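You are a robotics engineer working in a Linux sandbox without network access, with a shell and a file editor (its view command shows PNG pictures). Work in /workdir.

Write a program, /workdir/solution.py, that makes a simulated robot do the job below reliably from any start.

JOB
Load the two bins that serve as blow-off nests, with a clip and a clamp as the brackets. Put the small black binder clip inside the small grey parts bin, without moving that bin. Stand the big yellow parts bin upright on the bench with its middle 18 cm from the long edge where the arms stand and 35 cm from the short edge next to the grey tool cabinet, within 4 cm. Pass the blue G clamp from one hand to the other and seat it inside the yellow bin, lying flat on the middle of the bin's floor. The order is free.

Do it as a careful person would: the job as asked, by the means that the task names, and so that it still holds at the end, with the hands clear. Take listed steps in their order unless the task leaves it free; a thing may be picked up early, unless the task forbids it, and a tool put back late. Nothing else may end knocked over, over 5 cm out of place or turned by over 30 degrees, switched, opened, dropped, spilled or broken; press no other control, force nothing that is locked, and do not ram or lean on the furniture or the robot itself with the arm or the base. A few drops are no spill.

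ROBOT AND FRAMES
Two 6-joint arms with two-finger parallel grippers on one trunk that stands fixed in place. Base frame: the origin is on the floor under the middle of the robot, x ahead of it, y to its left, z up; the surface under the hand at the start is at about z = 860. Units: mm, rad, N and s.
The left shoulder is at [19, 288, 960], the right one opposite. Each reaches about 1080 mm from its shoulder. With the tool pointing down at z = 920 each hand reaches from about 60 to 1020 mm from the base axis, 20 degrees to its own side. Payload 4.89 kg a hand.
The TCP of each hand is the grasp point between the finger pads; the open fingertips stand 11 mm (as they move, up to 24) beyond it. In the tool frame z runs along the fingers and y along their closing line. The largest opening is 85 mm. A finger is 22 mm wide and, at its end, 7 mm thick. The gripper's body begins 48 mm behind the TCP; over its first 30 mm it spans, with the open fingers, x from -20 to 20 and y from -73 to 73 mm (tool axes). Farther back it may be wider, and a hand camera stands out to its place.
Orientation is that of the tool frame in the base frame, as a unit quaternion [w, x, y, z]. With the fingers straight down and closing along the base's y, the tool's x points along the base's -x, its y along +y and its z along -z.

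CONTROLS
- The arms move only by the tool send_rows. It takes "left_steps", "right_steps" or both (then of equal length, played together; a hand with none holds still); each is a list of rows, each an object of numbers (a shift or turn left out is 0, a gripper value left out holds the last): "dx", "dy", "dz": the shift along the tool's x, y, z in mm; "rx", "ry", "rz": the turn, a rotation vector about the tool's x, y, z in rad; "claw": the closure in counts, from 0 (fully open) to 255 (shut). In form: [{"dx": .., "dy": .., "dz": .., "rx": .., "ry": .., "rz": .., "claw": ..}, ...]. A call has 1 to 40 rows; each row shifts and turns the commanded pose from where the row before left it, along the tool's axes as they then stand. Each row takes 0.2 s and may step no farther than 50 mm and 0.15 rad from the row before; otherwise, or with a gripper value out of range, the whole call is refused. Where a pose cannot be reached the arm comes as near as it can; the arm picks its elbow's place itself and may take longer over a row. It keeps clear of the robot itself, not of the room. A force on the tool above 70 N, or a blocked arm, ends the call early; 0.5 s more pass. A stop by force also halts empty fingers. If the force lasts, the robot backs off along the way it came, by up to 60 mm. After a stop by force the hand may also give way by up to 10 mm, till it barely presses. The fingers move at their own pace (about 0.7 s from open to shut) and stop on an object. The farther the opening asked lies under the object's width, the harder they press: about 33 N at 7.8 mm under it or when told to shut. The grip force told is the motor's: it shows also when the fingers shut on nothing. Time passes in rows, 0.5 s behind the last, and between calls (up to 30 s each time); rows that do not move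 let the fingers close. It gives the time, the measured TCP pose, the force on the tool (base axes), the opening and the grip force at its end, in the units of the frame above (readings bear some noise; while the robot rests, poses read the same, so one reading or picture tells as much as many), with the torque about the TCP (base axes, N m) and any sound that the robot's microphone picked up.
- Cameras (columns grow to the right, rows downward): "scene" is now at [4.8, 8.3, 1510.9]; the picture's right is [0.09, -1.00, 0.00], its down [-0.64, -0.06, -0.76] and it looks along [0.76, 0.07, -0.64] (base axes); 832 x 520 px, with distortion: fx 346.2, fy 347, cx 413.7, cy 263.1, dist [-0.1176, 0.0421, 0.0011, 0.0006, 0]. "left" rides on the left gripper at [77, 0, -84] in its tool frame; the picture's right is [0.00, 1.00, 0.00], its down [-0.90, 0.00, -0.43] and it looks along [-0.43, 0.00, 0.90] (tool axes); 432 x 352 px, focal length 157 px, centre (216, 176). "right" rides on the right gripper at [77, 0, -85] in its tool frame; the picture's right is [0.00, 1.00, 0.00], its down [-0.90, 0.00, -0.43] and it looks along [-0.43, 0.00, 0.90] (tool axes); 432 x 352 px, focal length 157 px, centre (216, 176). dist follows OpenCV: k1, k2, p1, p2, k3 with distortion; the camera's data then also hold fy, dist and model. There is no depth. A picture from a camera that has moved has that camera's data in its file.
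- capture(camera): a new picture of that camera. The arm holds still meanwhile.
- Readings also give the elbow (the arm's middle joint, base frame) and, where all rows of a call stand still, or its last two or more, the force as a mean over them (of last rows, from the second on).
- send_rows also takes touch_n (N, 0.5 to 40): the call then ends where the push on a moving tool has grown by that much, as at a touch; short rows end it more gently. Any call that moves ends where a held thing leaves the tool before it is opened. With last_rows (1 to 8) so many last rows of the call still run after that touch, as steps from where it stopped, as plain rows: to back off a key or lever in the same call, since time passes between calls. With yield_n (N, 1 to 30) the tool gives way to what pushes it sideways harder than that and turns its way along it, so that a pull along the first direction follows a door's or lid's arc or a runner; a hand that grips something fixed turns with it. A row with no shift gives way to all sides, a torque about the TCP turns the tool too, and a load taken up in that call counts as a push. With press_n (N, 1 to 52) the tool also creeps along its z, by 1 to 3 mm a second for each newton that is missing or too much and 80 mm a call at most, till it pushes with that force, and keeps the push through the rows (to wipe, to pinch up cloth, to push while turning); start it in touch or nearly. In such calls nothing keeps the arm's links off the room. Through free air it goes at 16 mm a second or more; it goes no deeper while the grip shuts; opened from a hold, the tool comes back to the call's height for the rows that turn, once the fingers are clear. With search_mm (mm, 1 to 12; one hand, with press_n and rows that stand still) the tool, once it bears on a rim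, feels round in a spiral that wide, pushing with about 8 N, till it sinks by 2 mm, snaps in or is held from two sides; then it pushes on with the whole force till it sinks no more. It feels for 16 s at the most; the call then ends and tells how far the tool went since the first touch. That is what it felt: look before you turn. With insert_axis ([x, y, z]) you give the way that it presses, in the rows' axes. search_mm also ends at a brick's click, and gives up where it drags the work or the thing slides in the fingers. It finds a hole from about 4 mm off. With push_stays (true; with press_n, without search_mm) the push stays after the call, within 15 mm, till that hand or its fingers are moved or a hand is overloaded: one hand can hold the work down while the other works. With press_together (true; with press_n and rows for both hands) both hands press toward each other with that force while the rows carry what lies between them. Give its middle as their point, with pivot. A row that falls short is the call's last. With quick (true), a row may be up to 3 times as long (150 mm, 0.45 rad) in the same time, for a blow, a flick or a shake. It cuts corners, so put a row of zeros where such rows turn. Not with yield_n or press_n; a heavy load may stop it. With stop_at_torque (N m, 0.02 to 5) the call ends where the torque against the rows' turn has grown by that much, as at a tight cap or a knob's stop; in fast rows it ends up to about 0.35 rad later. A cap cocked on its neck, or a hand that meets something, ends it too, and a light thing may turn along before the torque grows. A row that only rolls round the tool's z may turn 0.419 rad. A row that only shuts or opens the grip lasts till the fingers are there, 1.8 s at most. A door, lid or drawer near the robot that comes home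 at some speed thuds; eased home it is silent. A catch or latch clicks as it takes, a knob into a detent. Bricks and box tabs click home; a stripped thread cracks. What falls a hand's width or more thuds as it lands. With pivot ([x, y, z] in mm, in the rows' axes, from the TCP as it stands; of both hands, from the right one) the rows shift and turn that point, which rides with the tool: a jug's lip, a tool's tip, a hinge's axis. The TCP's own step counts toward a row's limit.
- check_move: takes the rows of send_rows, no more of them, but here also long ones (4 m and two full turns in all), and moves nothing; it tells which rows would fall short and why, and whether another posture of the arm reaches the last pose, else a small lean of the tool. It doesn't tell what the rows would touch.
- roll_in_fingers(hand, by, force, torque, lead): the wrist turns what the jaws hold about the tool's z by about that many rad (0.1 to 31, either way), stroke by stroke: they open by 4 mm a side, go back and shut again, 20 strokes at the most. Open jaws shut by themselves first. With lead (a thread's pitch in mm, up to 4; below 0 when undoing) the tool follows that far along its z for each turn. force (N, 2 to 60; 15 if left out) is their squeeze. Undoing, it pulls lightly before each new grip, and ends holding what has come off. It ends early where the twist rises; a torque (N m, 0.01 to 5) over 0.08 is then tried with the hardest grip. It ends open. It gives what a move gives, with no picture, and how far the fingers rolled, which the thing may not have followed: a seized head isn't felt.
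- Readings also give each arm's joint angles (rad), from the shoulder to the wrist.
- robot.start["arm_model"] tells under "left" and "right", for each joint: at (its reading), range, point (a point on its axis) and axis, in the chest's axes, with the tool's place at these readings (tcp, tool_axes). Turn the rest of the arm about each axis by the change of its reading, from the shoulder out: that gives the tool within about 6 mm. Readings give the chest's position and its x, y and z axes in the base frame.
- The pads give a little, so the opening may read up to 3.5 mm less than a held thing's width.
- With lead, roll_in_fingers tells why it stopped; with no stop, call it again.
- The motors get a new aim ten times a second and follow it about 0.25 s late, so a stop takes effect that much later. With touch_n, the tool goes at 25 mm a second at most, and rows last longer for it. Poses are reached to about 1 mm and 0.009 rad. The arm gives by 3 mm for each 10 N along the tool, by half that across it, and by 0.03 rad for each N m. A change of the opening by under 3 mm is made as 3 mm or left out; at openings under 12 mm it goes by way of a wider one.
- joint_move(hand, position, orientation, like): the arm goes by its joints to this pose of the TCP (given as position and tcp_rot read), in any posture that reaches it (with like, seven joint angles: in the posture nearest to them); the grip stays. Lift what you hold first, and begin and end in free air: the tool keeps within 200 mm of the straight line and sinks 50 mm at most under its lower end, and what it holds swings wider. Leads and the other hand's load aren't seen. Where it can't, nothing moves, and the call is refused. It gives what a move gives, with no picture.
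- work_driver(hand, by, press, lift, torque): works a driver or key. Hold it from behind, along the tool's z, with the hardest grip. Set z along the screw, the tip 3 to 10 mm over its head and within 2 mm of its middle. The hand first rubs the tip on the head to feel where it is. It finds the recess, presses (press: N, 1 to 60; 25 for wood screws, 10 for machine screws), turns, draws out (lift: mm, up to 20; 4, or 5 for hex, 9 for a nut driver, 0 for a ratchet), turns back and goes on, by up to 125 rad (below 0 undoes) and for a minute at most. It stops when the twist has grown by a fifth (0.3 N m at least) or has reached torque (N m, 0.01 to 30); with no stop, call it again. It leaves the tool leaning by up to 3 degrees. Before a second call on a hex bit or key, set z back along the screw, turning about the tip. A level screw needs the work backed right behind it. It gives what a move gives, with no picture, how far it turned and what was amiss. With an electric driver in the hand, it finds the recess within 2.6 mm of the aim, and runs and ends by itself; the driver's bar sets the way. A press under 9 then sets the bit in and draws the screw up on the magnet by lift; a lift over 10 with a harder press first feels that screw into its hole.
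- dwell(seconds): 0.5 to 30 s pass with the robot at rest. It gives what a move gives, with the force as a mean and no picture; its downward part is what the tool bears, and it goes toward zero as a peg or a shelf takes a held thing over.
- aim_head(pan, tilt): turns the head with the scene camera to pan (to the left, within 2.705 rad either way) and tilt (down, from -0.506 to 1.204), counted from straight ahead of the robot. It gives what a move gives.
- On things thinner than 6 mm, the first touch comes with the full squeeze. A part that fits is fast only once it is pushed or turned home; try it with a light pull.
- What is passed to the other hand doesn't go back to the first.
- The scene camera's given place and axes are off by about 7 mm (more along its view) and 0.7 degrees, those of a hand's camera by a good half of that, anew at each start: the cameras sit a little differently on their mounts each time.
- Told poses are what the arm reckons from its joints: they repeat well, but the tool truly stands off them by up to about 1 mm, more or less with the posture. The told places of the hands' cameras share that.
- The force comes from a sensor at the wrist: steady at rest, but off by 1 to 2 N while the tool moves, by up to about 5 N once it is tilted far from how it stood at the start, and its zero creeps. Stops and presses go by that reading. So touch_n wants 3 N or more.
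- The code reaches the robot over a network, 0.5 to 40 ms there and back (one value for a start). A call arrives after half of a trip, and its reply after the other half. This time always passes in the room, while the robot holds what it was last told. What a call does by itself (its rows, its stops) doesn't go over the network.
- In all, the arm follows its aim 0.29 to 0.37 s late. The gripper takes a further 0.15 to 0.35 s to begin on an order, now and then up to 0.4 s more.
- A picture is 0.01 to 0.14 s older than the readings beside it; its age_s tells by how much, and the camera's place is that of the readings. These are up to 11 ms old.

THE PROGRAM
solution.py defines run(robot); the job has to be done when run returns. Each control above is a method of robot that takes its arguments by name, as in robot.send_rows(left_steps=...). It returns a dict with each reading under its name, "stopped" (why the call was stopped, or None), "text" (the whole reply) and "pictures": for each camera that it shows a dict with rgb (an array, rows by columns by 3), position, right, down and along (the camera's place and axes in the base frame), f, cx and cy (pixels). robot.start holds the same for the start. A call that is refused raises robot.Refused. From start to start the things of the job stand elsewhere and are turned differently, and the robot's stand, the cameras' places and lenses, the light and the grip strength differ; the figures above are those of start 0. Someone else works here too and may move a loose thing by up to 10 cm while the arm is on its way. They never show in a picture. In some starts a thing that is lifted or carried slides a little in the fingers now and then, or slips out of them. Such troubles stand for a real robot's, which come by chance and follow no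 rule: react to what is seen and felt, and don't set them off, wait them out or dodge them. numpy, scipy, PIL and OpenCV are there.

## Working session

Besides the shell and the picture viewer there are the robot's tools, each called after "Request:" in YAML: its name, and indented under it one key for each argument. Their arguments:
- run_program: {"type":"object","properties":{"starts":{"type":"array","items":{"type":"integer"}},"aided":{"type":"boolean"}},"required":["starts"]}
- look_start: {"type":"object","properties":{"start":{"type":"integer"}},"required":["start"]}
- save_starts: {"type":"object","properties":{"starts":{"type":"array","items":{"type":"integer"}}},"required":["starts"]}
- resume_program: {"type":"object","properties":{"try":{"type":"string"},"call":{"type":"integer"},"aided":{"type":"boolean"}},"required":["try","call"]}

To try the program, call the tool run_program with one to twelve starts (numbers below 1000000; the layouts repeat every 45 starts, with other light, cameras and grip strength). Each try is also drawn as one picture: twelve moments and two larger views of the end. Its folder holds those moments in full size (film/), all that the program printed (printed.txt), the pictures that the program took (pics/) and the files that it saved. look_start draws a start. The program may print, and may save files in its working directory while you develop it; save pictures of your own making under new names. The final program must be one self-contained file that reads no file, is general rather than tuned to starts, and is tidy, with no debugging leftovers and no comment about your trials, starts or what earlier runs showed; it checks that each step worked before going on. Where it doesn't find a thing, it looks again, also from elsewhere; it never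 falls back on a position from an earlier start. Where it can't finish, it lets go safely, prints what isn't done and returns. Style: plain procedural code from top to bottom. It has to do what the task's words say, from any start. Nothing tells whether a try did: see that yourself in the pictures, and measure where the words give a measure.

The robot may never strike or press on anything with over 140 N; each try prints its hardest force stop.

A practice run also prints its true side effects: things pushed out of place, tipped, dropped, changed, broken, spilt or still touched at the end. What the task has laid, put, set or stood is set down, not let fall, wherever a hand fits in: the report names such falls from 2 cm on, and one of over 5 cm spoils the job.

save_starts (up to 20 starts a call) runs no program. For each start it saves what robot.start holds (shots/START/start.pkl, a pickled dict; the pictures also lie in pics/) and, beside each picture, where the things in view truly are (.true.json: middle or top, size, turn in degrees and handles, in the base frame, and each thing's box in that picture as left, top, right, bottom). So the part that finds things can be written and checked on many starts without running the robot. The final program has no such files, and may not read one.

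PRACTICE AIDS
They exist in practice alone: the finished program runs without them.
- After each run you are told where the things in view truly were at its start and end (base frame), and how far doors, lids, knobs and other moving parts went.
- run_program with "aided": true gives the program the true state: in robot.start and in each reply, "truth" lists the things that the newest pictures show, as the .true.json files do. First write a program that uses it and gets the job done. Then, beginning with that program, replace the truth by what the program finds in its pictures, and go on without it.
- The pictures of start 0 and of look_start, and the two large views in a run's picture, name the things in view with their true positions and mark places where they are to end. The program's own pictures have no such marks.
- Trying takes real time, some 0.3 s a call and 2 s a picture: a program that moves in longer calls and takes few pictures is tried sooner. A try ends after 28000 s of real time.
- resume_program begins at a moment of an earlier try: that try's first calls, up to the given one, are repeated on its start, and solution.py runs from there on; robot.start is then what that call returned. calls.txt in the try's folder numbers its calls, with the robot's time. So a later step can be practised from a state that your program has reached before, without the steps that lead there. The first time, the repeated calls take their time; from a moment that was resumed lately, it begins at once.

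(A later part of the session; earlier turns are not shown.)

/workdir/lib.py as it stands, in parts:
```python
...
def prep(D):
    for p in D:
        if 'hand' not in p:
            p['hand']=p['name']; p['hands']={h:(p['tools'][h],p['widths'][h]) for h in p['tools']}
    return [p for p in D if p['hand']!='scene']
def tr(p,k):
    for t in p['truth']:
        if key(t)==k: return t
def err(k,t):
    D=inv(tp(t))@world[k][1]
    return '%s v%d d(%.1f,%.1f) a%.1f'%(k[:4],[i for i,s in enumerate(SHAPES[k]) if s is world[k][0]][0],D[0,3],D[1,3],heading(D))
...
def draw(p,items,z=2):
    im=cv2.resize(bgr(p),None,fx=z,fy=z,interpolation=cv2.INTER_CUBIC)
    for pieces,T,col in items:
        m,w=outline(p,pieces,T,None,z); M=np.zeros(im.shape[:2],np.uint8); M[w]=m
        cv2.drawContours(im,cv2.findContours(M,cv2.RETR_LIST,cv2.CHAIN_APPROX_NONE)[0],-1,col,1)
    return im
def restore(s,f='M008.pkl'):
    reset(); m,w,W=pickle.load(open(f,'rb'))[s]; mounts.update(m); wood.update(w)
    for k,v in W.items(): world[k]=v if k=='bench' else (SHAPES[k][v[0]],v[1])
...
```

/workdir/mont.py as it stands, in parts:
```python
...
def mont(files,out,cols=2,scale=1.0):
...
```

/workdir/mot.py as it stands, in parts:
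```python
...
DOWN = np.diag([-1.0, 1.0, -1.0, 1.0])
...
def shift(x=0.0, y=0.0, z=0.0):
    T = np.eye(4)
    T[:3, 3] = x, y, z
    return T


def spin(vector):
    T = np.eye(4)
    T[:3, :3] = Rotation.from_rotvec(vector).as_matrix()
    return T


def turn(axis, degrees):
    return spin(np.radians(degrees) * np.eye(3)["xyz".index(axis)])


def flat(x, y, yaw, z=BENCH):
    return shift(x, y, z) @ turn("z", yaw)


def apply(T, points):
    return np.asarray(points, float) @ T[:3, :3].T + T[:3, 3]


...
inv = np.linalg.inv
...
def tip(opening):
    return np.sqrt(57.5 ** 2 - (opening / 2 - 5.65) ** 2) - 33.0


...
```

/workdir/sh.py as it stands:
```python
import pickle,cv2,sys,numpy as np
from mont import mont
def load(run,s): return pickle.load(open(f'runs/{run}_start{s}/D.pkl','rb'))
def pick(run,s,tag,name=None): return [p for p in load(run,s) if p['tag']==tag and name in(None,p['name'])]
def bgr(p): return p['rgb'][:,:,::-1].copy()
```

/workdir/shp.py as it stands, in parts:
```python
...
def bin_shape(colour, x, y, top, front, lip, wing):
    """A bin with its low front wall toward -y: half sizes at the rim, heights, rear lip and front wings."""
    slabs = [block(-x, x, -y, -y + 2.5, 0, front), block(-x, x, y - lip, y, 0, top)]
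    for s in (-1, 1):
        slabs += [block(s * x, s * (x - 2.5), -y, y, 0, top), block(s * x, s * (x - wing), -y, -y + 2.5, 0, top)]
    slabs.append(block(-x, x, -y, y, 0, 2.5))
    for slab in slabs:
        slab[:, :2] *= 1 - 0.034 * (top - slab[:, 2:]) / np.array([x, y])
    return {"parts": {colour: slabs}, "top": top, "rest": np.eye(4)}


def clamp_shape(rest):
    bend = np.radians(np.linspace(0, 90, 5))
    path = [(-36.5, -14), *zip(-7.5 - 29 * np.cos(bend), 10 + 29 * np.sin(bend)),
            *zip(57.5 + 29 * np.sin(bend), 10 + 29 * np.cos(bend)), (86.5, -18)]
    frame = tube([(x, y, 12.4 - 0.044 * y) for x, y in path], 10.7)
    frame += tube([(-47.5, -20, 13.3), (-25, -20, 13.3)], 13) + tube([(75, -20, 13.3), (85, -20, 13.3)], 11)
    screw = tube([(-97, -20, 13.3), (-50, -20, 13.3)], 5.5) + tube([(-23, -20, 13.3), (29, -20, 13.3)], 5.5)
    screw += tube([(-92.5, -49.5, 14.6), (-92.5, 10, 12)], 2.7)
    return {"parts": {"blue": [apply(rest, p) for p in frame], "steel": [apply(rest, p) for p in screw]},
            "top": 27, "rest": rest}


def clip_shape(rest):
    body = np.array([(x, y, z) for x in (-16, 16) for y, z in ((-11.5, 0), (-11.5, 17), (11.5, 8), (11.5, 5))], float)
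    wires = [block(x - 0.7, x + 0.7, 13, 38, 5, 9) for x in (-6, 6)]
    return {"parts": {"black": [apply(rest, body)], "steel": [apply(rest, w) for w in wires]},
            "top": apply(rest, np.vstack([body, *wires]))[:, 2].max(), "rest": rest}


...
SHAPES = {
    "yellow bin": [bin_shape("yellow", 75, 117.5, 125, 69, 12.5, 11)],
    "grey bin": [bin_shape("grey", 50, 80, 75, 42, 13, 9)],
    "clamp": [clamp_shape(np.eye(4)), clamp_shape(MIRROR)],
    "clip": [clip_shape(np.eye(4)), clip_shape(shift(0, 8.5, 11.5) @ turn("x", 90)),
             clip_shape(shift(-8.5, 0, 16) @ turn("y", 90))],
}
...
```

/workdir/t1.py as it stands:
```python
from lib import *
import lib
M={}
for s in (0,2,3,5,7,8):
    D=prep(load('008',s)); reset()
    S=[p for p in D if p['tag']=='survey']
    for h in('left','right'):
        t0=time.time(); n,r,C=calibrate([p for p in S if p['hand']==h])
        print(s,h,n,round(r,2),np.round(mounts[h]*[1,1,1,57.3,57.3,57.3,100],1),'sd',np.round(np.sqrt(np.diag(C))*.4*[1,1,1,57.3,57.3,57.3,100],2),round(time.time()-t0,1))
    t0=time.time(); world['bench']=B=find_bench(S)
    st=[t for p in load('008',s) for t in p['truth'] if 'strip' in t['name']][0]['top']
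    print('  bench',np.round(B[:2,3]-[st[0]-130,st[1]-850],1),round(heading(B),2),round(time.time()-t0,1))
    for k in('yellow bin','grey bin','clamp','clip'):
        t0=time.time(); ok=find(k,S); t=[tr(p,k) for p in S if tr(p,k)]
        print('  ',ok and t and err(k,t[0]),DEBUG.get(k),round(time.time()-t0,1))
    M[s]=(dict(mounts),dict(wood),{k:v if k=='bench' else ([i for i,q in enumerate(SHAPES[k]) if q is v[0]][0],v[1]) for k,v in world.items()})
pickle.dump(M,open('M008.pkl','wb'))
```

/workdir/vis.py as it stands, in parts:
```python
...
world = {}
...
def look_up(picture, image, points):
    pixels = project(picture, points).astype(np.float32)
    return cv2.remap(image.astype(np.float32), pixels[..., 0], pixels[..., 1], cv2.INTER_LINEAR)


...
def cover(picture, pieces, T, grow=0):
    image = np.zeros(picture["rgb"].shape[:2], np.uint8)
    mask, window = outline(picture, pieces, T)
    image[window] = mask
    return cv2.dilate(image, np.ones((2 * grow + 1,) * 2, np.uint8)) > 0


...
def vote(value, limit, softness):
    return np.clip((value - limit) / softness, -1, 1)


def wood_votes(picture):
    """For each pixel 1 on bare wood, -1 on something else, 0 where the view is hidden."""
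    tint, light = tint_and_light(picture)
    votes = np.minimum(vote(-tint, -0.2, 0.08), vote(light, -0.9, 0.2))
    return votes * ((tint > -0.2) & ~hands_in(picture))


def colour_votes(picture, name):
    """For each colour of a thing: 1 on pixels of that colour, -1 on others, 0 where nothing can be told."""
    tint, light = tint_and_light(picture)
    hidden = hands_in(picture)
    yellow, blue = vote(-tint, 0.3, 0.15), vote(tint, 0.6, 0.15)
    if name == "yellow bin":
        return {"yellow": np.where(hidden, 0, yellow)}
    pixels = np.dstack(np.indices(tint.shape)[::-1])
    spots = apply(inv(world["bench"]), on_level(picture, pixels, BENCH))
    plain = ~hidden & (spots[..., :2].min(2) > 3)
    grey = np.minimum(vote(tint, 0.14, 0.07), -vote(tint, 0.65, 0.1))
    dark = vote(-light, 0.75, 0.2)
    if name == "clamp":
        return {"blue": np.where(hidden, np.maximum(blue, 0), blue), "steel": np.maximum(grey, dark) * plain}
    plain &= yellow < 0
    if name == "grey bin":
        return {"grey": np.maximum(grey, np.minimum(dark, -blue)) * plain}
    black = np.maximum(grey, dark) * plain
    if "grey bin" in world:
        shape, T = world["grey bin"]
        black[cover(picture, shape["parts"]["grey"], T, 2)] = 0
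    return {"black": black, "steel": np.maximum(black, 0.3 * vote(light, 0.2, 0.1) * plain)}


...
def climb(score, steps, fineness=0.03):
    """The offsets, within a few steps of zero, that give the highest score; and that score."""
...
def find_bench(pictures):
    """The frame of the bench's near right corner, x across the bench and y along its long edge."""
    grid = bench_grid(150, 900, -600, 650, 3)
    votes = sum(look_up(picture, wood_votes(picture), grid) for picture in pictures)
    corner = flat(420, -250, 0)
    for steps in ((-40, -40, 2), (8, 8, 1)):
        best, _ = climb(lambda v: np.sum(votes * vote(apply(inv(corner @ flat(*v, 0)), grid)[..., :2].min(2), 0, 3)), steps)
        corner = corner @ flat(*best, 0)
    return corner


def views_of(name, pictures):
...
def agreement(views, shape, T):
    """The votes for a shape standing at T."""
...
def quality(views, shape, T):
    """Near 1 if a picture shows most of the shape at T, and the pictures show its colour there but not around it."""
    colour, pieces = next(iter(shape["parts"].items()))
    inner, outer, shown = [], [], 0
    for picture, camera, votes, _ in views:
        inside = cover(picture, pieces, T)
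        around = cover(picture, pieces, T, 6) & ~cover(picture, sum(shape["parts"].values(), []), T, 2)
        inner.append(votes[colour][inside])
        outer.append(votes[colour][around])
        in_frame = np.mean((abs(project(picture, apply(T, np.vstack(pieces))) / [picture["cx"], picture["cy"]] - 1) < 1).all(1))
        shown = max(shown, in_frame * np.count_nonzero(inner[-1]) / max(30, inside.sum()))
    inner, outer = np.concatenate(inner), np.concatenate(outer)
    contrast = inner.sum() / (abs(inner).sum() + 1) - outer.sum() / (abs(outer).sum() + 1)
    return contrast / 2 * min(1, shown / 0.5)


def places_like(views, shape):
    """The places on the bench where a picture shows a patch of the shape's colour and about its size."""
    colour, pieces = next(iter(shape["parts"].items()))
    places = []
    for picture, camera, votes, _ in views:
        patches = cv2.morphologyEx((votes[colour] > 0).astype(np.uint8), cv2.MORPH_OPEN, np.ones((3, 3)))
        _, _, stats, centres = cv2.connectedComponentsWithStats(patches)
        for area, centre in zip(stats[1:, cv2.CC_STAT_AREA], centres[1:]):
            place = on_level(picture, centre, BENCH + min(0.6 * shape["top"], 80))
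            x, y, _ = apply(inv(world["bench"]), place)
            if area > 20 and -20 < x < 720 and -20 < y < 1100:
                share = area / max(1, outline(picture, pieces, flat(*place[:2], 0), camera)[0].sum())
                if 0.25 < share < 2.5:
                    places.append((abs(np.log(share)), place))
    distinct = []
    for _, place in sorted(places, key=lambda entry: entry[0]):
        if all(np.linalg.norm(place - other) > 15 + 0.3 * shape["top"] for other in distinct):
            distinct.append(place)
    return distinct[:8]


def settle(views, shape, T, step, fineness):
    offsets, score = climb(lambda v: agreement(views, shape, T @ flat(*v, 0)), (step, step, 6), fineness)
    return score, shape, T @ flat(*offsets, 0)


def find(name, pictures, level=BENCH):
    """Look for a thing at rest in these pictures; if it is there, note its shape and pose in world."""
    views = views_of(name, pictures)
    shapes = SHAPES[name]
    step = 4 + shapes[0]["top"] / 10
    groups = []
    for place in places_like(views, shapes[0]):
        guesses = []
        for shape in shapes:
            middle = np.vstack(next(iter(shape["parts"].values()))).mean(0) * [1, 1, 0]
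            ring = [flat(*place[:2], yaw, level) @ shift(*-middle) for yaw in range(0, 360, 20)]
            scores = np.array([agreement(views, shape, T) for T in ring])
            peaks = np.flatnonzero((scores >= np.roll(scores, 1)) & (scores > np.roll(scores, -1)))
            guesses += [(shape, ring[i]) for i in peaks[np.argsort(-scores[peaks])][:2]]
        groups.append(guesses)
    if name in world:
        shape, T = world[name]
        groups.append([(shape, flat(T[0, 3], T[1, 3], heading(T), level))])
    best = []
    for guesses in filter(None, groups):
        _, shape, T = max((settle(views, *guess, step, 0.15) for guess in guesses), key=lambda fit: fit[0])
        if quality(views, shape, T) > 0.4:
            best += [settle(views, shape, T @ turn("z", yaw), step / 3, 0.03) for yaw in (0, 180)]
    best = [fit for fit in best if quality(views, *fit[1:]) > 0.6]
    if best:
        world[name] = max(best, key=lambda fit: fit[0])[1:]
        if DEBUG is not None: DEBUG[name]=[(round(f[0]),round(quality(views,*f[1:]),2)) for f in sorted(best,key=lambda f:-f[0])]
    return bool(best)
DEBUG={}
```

View /workdir/v/m1.png

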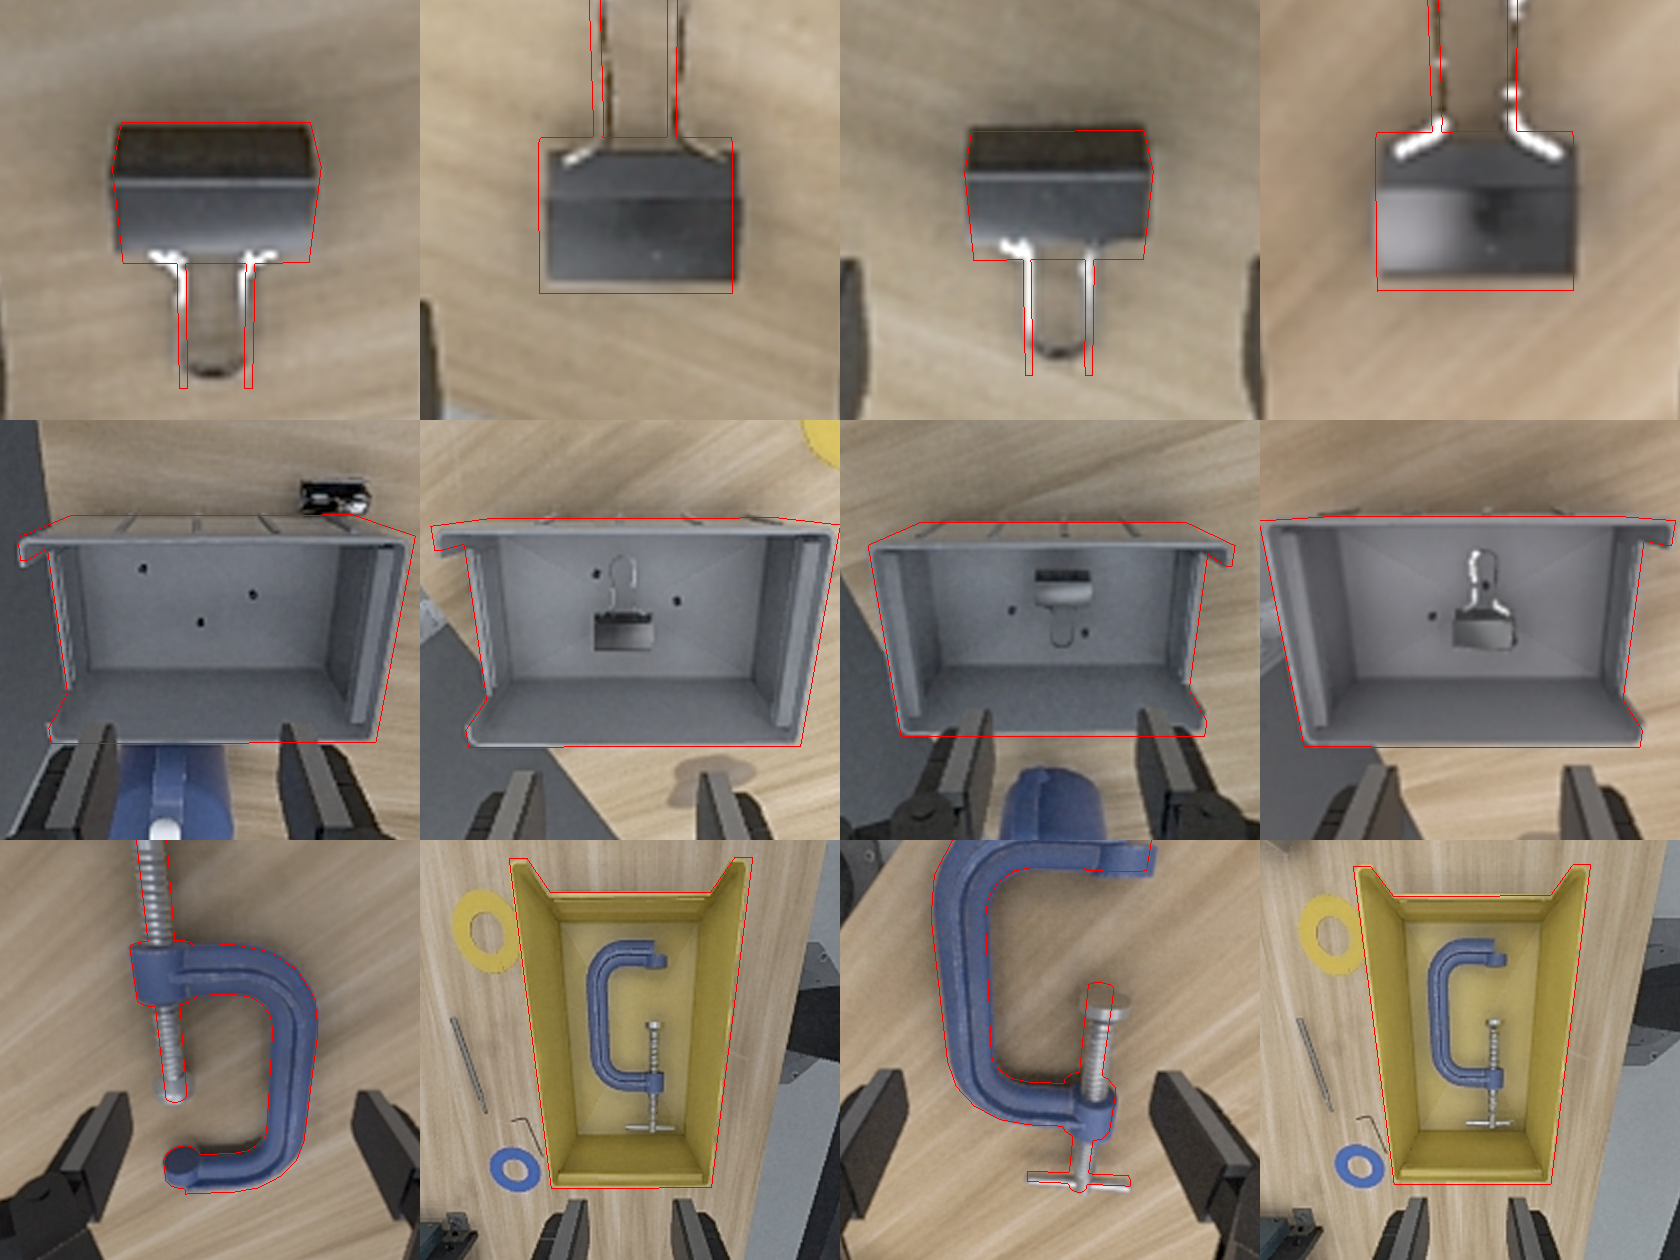

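```bash
cd /workdir; python3 - <<'E'
s=open('shp.py').read()
s=s.replace("((-11.5, 0), (-11.5, 17), (11.5, 8), (11.5, 5))","((-11, 0), (-10, 17), (10, 9), (10, 2))").replace("13, 38, 5, 9","12, 36, 5, 8").replace("shift(0, 8.5, 11.5)","shift(0, 8.5, 11)")
open('shp.py','w').write(s)
s=open('vis.py').read()
s=s.replace("""    plain = ~hidden & (spots[..., :2].min(2) > 3)
""","""    plain = ~hidden & (spots[..., :2].min(2) > 3) & (spots[..., 0] < 740)
""")
s=s.replace("""    plain &= yellow < 0
    if name == "grey bin":
        return {"grey": np.maximum(grey, np.minimum(dark, -blue)) * plain}
    black = np.maximum(grey, dark) * plain
    if "grey bin" in world:
        shape, T = world["grey bin"]
        black[cover(picture, shape["parts"]["grey"], T, 2)] = 0
    return {"black": black, "steel": np.maximum(black, 0.3 * vote(light, 0.2, 0.1) * plain)}
""","""    for other in set(world) - {"bench", "clip", name}:
        plain &= ~cover(picture, solid(world[other][0]), world[other][1], 3)
    dull = np.maximum(grey, np.minimum(dark, -blue)) * plain * (yellow < 0)
    if name == "grey bin":
        return {"grey": dull}
    return {"black": dull, "steel": np.maximum(dull, vote(light, 0.2, 0.1) * plain)}
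""")
s=s.replace("""cover(picture, sum(shape["parts"].values(), []), T, 2)""","cover(picture, solid(shape), T, 2)")
s=s.replace("""    votes = sum(look_up(picture, wood_votes(picture), grid) for picture in pictures)
    corner = flat(420, -250, 0)
    for steps in ((-40, -40, 2), (8, 8, 1)):
        best, _ = climb(lambda v: np.sum(votes * vote(apply(inv(corner @ flat(*v, 0)), grid)[..., :2].min(2), 0, 3)), steps)
        corner = corner @ flat(*best, 0)
    return corner
""","""    seen = np.array([look_up(picture, wood_votes(picture), grid) for picture in pictures])
    votes = np.where(seen.max(0) > 0.5, 1, 0.5 * seen.min(0))
    beyond = votes[::-1, ::-1].cumsum(0).cumsum(1)[::-1, ::-1]
    corner = shift(*grid[np.unravel_index(beyond.argmax(), beyond.shape)])
    offsets, _ = climb(lambda v: np.sum(votes * vote(apply(inv(corner @ flat(*v, 0)), grid)[..., :2].min(2), 0, 3)),
                       (8, 8, 2))
    return corner @ flat(*offsets, 0)
""")
s=s.replace("round(quality(views,*f[1:]),2))","round(float(quality(views,*f[1:])),2),*np.round(f[2][:2,3]).astype(int).tolist())").replace("key=lambda f:-f[0])]","key=lambda f:-f[0])][:5]")
open('vis.py','w').write(s)
open('shp.py','a').write('''

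def solid(shape):
    return sum(shape["parts"].values(), [])
''')
E
sed -i "s/t0=time.time(); n,r,C=calibrate(\[p for p in S if p\['hand'\]==h\])/calibrate([p for p in S if p['hand']==h])/; /print(s,h,n/d" t1.py; python3 t1.py
```

```text
  bench [ 0.2 -1.2] 0.02 0.3
   yell v0 d(-0.6,-1.2) a-0.2 [(61569, 0.96, 466, -170), (61567, 0.96, 466, -170), (54761, 0.79, 469, -182), (54757, 0.79, 468, -182)] 1.0
   grey v0 d(4.3,-6.2) a0.8 [(7459, 0.94, 829, -269), (7456, 0.94, 830, -269), (7378, 0.93, 830, -269), (7378, 0.94, 830, -268)] 1.4
   clam v0 d(-1.0,-0.0) a0.1 [(7980, 0.86, 475, 395)] 4.9
   clip v1 d(-0.2,0.6) a-177.2 [(314, 0.87, 386, 15), (301, 0.86, 385, 14)] 2.6
  bench [-2.1 -2.9] -0.01 0.4
   yell v0 d(1.0,-0.8) a0.0 [(53920, 0.97, 475, -39), (53920, 0.97, 475, -38), (46923, 0.84, 474, -33), (46914, 0.84, 474, -33)] 0.9
   grey v0 d(2.6,-0.3) a-0.1 [(10415, 0.96, 732, -204), (10414, 0.96, 732, -204), (10189, 0.96, 733, -201), (10187, 0.95, 734, -201)] 1.6
   clam v0 d(-0.7,-1.3) a0.5 [(7990, 0.89, 484, 424), (7987, 0.89, 484, 424)] 6.7
   clip v0 d(0.5,0.9) a-0.4 [(615, 0.85, 444, 162), (513, 0.82, 442, 162), (105, 0.67, 921, 182), (98, 0.62, 920, 179), (89, 0.67, 911, 178)] 3.3
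  bench [-1.1 -1. ] -0.0 0.4
   yell v0 d(-1.9,-1.1) a-0.5 [(48769, 0.97, 368, -212), (48768, 0.97, 368, -212), (48764, 0.98, 368, -212), (48760, 0.98, 367, -212), (44158, 0.87, 368, -209)] 2.3
   grey v0 d(-2.2,-0.6) a0.6 [(8765, 0.95, 737, -233), (8564, 0.93, 738, -234)] 1.1
   clam v0 d(-0.5,0.5) a-0.7 [(7719, 0.88, 382, 424)] 6.0
   clip v0 d(-0.9,-0.9) a-0.5 [(546, 0.84, 327, 129), (409, 0.83, 325, 128)] 3.0
  bench [-2. -1.] 0.0 0.4
   yell v0 d(1.2,-0.3) a0.7 [(55478, 0.94, 467, -233), (51038, 0.8, 464, -242)] 0.5
   grey v0 d(-0.8,-0.1) a0.2 [(9535, 0.95, 673, -255), (9502, 0.95, 673, -255)] 1.0
   clam v0 d(-2.4,-0.0) a0.4 [(7808, 0.83, 515, 274)] 4.4
   clip v1 d(0.9,-0.5) a-0.5 [(526, 0.86, 569, -9), (525, 0.86, 569, -9), (500, 0.86, 568, -8), (495, 0.85, 568, -8)] 2.9
  bench [-2.  -0.1] -0.01 0.4
   yell v0 d(1.4,-0.7) a-0.5 [(53476, 0.97, 537, -126), (53466, 0.97, 537, -126), (53464, 0.97, 537, -126), (50109, 0.87, 532, -119), (50100, 0.87, 532, -119)] 1.6
   grey v0 d(4.6,-4.1) a-177.4 [(6937, 0.92, 880, -217), (6936, 0.92, 879, -217), (6934, 0.92, 879, -217), (6934, 0.92, 879, -217), (6933, 0.92, 880, -217)] 1.4
   clam v0 d(-0.6,-1.2) a0.3 [(6836, 0.86, 500, 462)] 4.5
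   clip v0 d(-0.4,0.7) a-5.4 [(773, 0.86, 472, 173), (563, 0.78, 471, 176), (115, 0.97, 846, 686), (104, 0.87, 843, 684), (54, 0.61, 930, 179)] 3.1
  bench [-0.1 -2. ] -0.0 0.4
   yell v0 d(-0.8,0.1) a-0.6 [(59487, 0.95, 474, -178), (55642, 0.84, 471, -180)] 0.5
   grey v0 d(-2.3,-5.0) a0.6 [(5770, 0.92, 908, -231), (5316, 0.85, 910, -231)] 1.1
   clam v0 d(-0.8,-0.3) a0.0 [(7970, 0.87, 493, 378), (863, 0.61, 960, -330), (855, 0.62, 962, -332)] 6.6
   clip v1 d(261.2,130.5) a-91.6 [(1106, 0.74, 759, 215), (975, 0.74, 761, 216), (518, 0.83, 510, 62), (516, 0.83, 511, 62), (502, 0.81, 511, 60)] 3.2
```

```bash
cd /workdir; python3 - <<'E'
s=open('vis.py').read()
s=s.replace("""        around = cover(picture, pieces, T, 6) & ~cover(picture, solid(shape), T, 2)
""","""        ring = int(np.clip(25 * picture["f"] / np.linalg.norm(camera[0][:3, 3] - T[:3, 3]), 5, 20))
        around = cover(picture, pieces, T, ring) & ~cover(picture, solid(shape), T, 2)
""")
s=s.replace("-20 < x < 720 and -20 < y < 1100","-20 < x < 700 and -20 < y < 1000")
a=s.index("    best = []\n    for guesses"); b=s.index("DEBUG={}")
s=s[:a]+'''    fits = []
    for guesses in filter(None, groups):
        rough = sorted((settle(views, *guess, step, 0.15) for guess in guesses), key=lambda fit: -fit[0])
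        if quality(views, *rough[0][1:]) > 0.4:
            score, shape, T = max((settle(views, shape, T @ turn("z", yaw), step / 3, 0.03)
                                   for _, shape, T in rough[:2] for yaw in (0, 180)), key=lambda fit: fit[0])
            fits.append((quality(views, shape, T) * score / (abs(score) + 50), shape, T))
    rank, shape, T = max(fits, key=lambda fit: fit[0], default=(0, None, None))
    DEBUG[name]=[(round(float(f[0]),2),*np.round(f[2][:2,3]).astype(int).tolist()) for f in sorted(fits,key=lambda f:-f[0])][:4]
    if rank > 0.55:
        world[name] = shape, T
    return rank > 0.55
'''+s[b:]
s=s.replace("""fineness)
    return score, shape,""","""fineness)
    return score * shape["odds"], shape,""")
open('vis.py','w').write(s)
s=open('shp.py').read()
s=s.replace('"top": top, "rest": np.eye(4)}','"top": top, "rest": np.eye(4), "odds": 1}').replace('"top": 27, "rest": rest}','"top": 27, "rest": rest, "odds": 1}').replace('def clip_shape(rest)','def clip_shape(rest, odds)').replace('.max(), "rest": rest}','.max(), "rest": rest, "odds": odds}')
s=s.replace('clip_shape(np.eye(4))','clip_shape(np.eye(4), 1)').replace('turn("x", 90))','turn("x", 90), 0.9)').replace('turn("y", 90))','turn("y", 90), 0.85)')
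open('shp.py','w').write(s)
E
python3 t1.py | grep clip
cat > t2.py <<'E'
from lib import *
for s in (0,2,3,5,7,8):
    restore(s); D=prep(load('008',s)); print('--',s)
    for p in D:
        for k in {'clip':['clip'],'grey':['grey bin'],'clip in':['grey bin'],'bin':['yellow bin'],'bin end':['yellow bin'],'clamp':['clamp'],'staged':['clamp'],'lean':['clamp'],'end':['yellow bin','clamp']}.get(p['tag'],[]):
            t0=time.time(); ok=find(k,[p]); t=tr(p,k)
            print(' ',p['tag'],'z%d'%p['tools'][p['hand']][2,3],ok and t and err(k,t),[d[0] for d in DEBUG[k]][:3],end=';')
    print()
E
python3 t2.py
```

```text
   clip v1 d(-0.2,0.6) a-177.2 [(0.74, 386, 15)] 2.5
   clip v0 d(0.5,0.9) a-0.4 [(0.79, 444, 162), (0.43, 921, 182), (0.36, 929, 182)] 2.7
   clip v0 d(-0.9,-0.9) a-0.5 [(0.77, 327, 129)] 2.4
   clip v1 d(1.1,-0.4) a1.1 [(0.78, 569, -9), (0.75, 568, -8), (-0.07, 909, -57)] 2.7
   clip v0 d(-0.4,0.7) a-5.4 [(0.81, 472, 173), (0.66, 851, 698), (0.28, 930, 179), (0.16, 1058, -277)] 2.8
   clip v0 d(0.8,-0.7) a0.0 [(0.77, 511, 62), (0.76, 510, 62), (0.62, 767, 208), (0.17, 838, -109)] 3.6
-- 0
  clip z999 clip v0 d(0.9,0.1) a0.4 [0.83, 0.82];  clip z925 clip v0 d(0.6,-0.5) a-0.3 [0.93, 0.93];  grey z1046 grey v0 d(1.0,2.5) a8.1 [0.8, 0.79];  grey z977 grey v0 d(2.6,-1.1) a0.0 [0.88, 0.88];  clip in z1047 grey v0 d(1.9,-0.6) a0.3 [0.89, 0.89];  bin z1150 yell v0 d(0.4,-1.3) a-0.5 [0.96, 0.96];  bin z1028 yell v0 d(1.6,-0.9) a-0.6 [0.99, 0.99];  bin end z1150 yell v0 d(0.2,0.6) a0.6 [0.91, 0.91];  clamp z1199 clam v0 d(-0.1,-0.7) a1.2 [0.73, 0.73, 0.37];  clamp z1046 clam v0 d(-0.2,-0.3) a0.7 [0.86, 0.86];  clamp z921 clam v0 d(0.3,-0.2) a0.7 [0.9, 0.9];  staged z996 clam v0 d(-0.9,0.3) a1.1 [0.87, 0.55];  lean z918 clam v0 d(3.0,1.5) a1.0 [0.78, 0.78];  end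 z1159 yell v0 d(1.0,1.4) a0.4 [0.71, 0.71];  end z1159 clam v0 d(-1.5,-0.2) a1.3 [0.73, 0.46];
-- 2
  clip z1000 clip v1 d(0.8,-0.4) a-178.6 [0.77, 0.75];  clip z924 clip v0 d(1.0,-4.4) a-179.8 [0.91, 0.88];  grey z1047 grey v0 d(1.3,0.0) a0.2 [0.92, 0.92];  grey z977 grey v0 d(2.4,-0.4) a0.2 [0.98, 0.98];  clip in z1047 grey v0 d(1.0,-0.2) a0.1 [0.99, 0.99];  bin z1150 yell v0 d(-1.5,0.4) a0.2 [0.97, 0.96];  bin z1028 yell v0 d(-0.7,-0.6) a0.1 [0.92, 0.92];  bin end z1149 yell v0 d(-1.4,0.7) a-0.2 [0.92, 0.91];  clamp z1199 clam v0 d(-1.2,-1.7) a-0.1 [0.78, 0.76, 0.49];  clamp z1046 clam v0 d(-0.9,-1.6) a0.0 [0.89, 0.89, 0.59];  clamp z921 clam v0 d(-1.3,-1.3) a-0.1 [0.93, 0.92];  staged z996 clam v0 d(-2.0,-0.5) a0.4 [0.9];  lean z918 clam v0 d(0.3,0.7) a0.5 [0.79, 0.78];  end z1160 yell v0 d(0.6,0.7) a0.1 [0.71, 0.71];  end z1160 clam v0 d(-0.8,-0.5) a0.5 [0.73, 0.51];
-- 3
  clip z1000 clip v0 d(-0.0,-1.7) a1.2 [0.77, 0.76];  clip z924 clip v0 d(0.5,-1.9) a1.5 [0.91, 0.91];  grey z1048 grey v0 d(-4.0,0.4) a-0.0 [0.9, 0.9];  grey z977 grey v0 d(-2.6,-0.0) a0.0 [0.96, 0.96];  clip in z1047 grey v0 d(-1.5,0.7) a0.2 [0.95, 0.95];  bin z1151 yell v0 d(-1.7,0.1) a-0.2 [0.95, 0.95];  bin z1028 yell v0 d(-0.5,-0.7) a-0.2 [0.96, 0.96];  bin end z1149 yell v0 d(-1.7,0.8) a0.1 [0.91];  clamp z1200 clam v0 d(-1.8,0.9) a-0.9 [0.84, 0.84];  clamp z1046 clam v0 d(-0.8,-0.1) a-0.5 [0.89, 0.89];  clamp z921 clam v0 d(-0.4,-0.2) a-0.5 [0.93, 0.93];  staged z996 clam v0 d(-0.3,-0.7) a0.5 [0.92, 0.48];  lean z918 clam v1 d(48.7,-0.4) a-178.5 [0.83, 0.79];  end z1159 yell v0 d(-0.9,1.1) a0.2 [0.7, 0.7];  end z1159 clam v0 d(-1.0,-1.3) a-0.4 [0.7, 0.38];
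-- 5
  clip z999 clip v1 d(0.4,0.8) a-174.2 [0.84, 0.83];  clip z925 clip v0 d(-0.0,1.0) a-0.9 [0.91, 0.9, 0.58];  grey z1047 grey v0 d(0.9,-2.1) a-0.1 [0.92, 0.92];  grey z977 grey v0 d(-1.0,-2.1) a-0.2 [0.98, 0.98];  clip in z1048 grey v0 d(1.0,-1.8) a-0.1 [0.99, 0.99];  bin z1149 yell v0 d(-0.8,-1.4) a0.8 [0.98, 0.98];  bin z1028 yell v0 d(0.9,-1.7) a0.6 [1.0, 1.0];  bin end z1150 yell v0 d(-0.6,0.8) a0.3 [0.93];  clamp z1199 clam v0 d(-1.3,-1.9) a1.6 [0.73, 0.73, 0.69];  clamp z1046 clam v0 d(-2.3,-0.1) a0.4 [0.87, 0.87];  clamp z921 clam v0 d(-1.9,-0.6) a0.5 [0.9, 0.9];  staged z996 clam v0 d(-1.9,-1.0) a0.5 [0.88, 0.35];  lean z917 clam v1 d(49.6,0.2) a-179.0 [0.8, 0.77];  end z1160 yell v0 d(-0.4,1.1) a0.6 [0.72, 0.72];  end z1160 clam v0 d(-1.1,-1.0) a-0.2 [0.71, 0.49, 0.41];
-- 7
  clip z999 clip v0 d(-0.7,0.2) a-0.3 [0.8, 0.79, 0.48];  clip z925 False [];  clip z999 clip v0 d(-0.6,-0.3) a-0.8 [0.8];  clip z925 clip v0 d(0.1,-1.4) a0.5 [0.91, 0.9, 0.62];  grey z1048 grey v0 d(3.7,-0.3) a-0.0 [0.87, 0.87];  grey z978 grey v0 d(3.5,-0.5) a-0.3 [0.98, 0.98];  clip in z1047 grey v0 d(2.3,-0.1) a-0.2 [0.97, 0.97];  bin z1149 yell v0 d(1.2,1.9) a0.2 [0.97, 0.97];  bin z1028 yell v0 d(1.2,0.7) a-0.3 [0.98, 0.98];  bin end z1150 yell v0 d(2.2,1.2) a-0.3 [0.97, 0.97];  clamp z1199 clam v0 d(-1.7,-1.7) a1.8 [0.75, 0.75, 0.38];  clamp z1046 clam v0 d(-0.7,-1.7) a0.4 [0.86, 0.86, 0.29];  clamp z920 clam v0 d(-0.4,-1.4) a0.7 [0.91, 0.91];  staged z996 clam v0 d(-0.6,-1.2) a0.0 [0.87, 0.65];  lean z917 clam v0 d(3.2,0.6) a-0.2 [0.77, 0.77];  end z1159 yell v0 d(1.4,2.2) a0.2 [0.7, 0.7];  end z1159 clam v0 d(-2.5,0.6) a-0.2 [0.7, 0.37];
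-- 8
  clip z1000 clip v0 d(0.7,-0.2) a1.6 [0.8, 0.79, 0.26];  clip z924 clip v0 d(0.1,0.3) a1.0 [0.89, 0.88, 0.61];  grey z1047 grey v0 d(-1.6,-0.1) a0.4 [0.97, 0.97];  grey z978 grey v0 d(-1.8,-0.1) a0.1 [0.98, 0.98];  clip in z1029 grey v0 d(-0.3,-0.4) a-0.2 [0.97, 0.97];  bin z1149 yell v0 d(0.8,-1.3) a-0.4 [0.96, 0.96];  bin z1028 yell v0 d(0.2,-0.8) a-0.2 [0.98, 0.98];  bin end z1150 yell v0 d(1.1,-1.5) a-0.1 [0.97, 0.97];  clamp z1200 clam v0 d(-1.4,-1.1) a1.5 [0.76, 0.75, 0.55];  clamp z1046 clam v0 d(-0.6,-0.4) a0.4 [0.87, 0.86];  clamp z921 clam v0 d(-1.2,-0.0) a0.2 [0.92, 0.92];  staged z996 clam v0 d(-2.2,-0.9) a0.3 [0.88, 0.63];  lean z917 clam v0 d(1.1,0.0) a-0.2 [0.78, 0.78];  end z1159 yell v0 d(0.7,1.3) a0.4 [0.71, 0.71];  end z1159 clam v0 d(-1.4,0.5) a0.3 [0.73, 0.46];
```

```bash
cd /workdir
cat > t3.py <<'E'
from lib import *
rng=np.random.default_rng(0)
def inhand(views,shape,T,tool_pose,w):
    pads=shift(*apply(tool_pose,(0,0,tip(w)-10)))@shift(*-T[:3,3])@T
    def moved(v):
        return shift(*(tool_pose[:3,[0,2]]@v[:2]))@shift(*pads[:3,3])@spin(np.radians(v[2])*tool_pose[:3,1])@spin(np.radians(v[3])*T[:3,0])@shift(*-pads[:3,3])@T
    v=np.zeros(4)
    for steps in ((6,6,10,10),(-3,-3,-5,-5),(1,1,2,2)):
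        d,sc=climb(lambda u:agreement(views,shape,moved(v+u)),steps,0.08); v=v+d
    return moved(v),v,sc
gl=shift(-3+6.6,12,11*np.sin(np.radians(40))+1)@turn('y',-40)@DOWN@shift(z=-tip(75))
gr=shift(28,39,10.7)@turn('x',12)@turn('y',12)@turn('z',180)@DOWN@shift(z=11-tip(21.5))
for s in (0,2,3,5,7,8):
    restore(s); D=prep(load('008',s)); shape=SHAPES['clamp'][0]
    held=[p for p in D if p['tag']=='held']; ps=[p for p in D if p['tag']=='passed']; ob=[p for p in D if p['tag']=='over bin']
    for name,pics,h,g in (('held R',held[:1],'left',gl),('held RL',held[:2],'left',gl),('pass R',ps[:1],'right',gr),('pass RL',ps,'right',gr),('over',ob,'right',gr)):
        views=views_of('clamp',pics); X=pics[0]['tools'][h]; T0=X@inv(g); t=tr(pics[0],'clamp'); o=[];t0=time.time()
        for k in range(3):
            P=X@shift(rng.normal()*4,0,rng.normal()*3+10)@turn('y',rng.normal()*10)@shift(z=-10)@inv(X)@T0@shift(0,39,11)@turn('x',rng.normal()*8)@shift(0,-39,-11) if k else T0
            T,v,sc=inhand(views,shape,P,X,pics[0]['widths'][h])
            Dl=inv(T0)@T
            o.append('%s %s %d'%(np.round(apply(T,(0,0,13.5))-t['centre']).astype(int),np.round(Rotation.from_matrix(Dl[:3,:3]).as_rotvec(degrees=True)[:2]).astype(int),sc))
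        if s in(0,3,7): print(s,name,'tilt',t['tilt'],' | '.join(o),'q%.2f'%quality(views,shape,T),round(time.time()-t0,1))
E
python3 t3.py
```

```text
0 held R tilt 0 [-1  0  3] [1 0] 1868 | [-1 -1  5] [ 0 -1] 1862 | [-1  0  5] [3 0] 1820 q0.86 0.2
0 held RL tilt 0 [-1  0  1] [-3  1] 10068 | [0 0 1] [-4  1] 10150 | [0 0 2] [-4  0] 10184 q0.82 0.5
0 pass R tilt 0 [1 0 2] [-8  2] 9067 | [1 0 2] [-8  1] 9130 | [0 1 2] [-9  2] 8952 q0.96 0.3
0 pass RL tilt 0 [0 1 1] [-7  1] 11345 | [0 1 1] [-7  1] 11313 | [0 1 1] [-7  1] 11328 q0.92 0.5
0 over tilt 8 [1 0 2] [-8  2] 9142 | [0 0 3] [-8  2] 9117 | [1 0 2] [-7  1] 9186 q0.95 0.3
3 held R tilt 0 [-1  1  1] [-2  0] 1589 | [-1  0  4] [-6  2] 1607 | [-2  1  1] [1 0] 1545 q0.88 0.2
3 held RL tilt 0 [1 4 2] [-3  1] 10902 | [-1  4 -7] [ 2 22] 5932 | [0 4 2] [-3  1] 10830 q0.80 0.6
3 pass R tilt 0 [-1 -1  2] [-6  1] 6742 | [-1  0  3] [-7  1] 6758 | [-1 -1  2] [-6  1] 6747 q0.96 0.3
3 pass RL tilt 0 [-1  0  0] [-4  0] 9516 | [-1 -1  0] [-3 -1] 9465 | [-1  0  0] [-4  0] 9517 q0.93 0.5
3 over tilt 8 [ 0 -1  2] [-6  1] 6671 | [ 0 -1  2] [-6  1] 6675 | [-1 -1  2] [-8  1] 6661 q0.95 0.3
7 held R tilt 0 [-1  2  1] [-1  0] 1736 | [-1  2  0] [-1  0] 1747 | [0 2 2] [-6  1] 1801 q0.90 0.2
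7 held RL tilt 0 [-1  3  2] [-2  2] 10722 | [ 2  3 -1] [18 10] 6729 | [-1  3  2] [-2  2] 10748 q0.79 0.6
7 pass R tilt 1 [0 1 1] [-6  0] 8519 | [0 1 2] [-7  1] 8507 | [0 1 1] [-6  0] 8516 q0.96 0.3
7 pass RL tilt 1 [0 1 1] [-5  0] 10915 | [0 1 1] [-5  0] 10905 | [0 1 1] [-6  0] 10878 q0.91 0.6
7 over tilt 9 [0 0 1] [-7  1] 8527 | [0 0 1] [-7  0] 8532 | [0 0 1] [-6  0] 8527 q0.95 0.3
```

```bash
cd /workdir; python3 - <<'E'
from lib import *
gl=shift(-3+6.6,12,11*np.sin(np.radians(40))+1)@turn('y',-40)@DOWN@shift(z=-tip(75))
L=[]
for s in (0,7):
    restore(s); D=prep(load('008',s)); shape=SHAPES['clamp'][0]
    held=[p for p in D if p['tag']=='held']; ps=[p for p in D if p['tag']=='passed']
    T=held[0]['tools']['left']@inv(gl)
    for p in (held[1],ps[0],[p for p in D if p['tag']=='lean'][0]):
        X=T if p['tag']!='lean' else shift(z=-60)@T
        im=draw(p,[(solid(shape),X,(0,0,255))],3)
        im=(255*(im/255)**.7).astype('uint8')
        L.append(im[250:800,380:980] if p['tag']!='passed' else im[280:830,520:1120])
mont(L,'v/m1.png',3,1)
E
```

```text
(no output)
```

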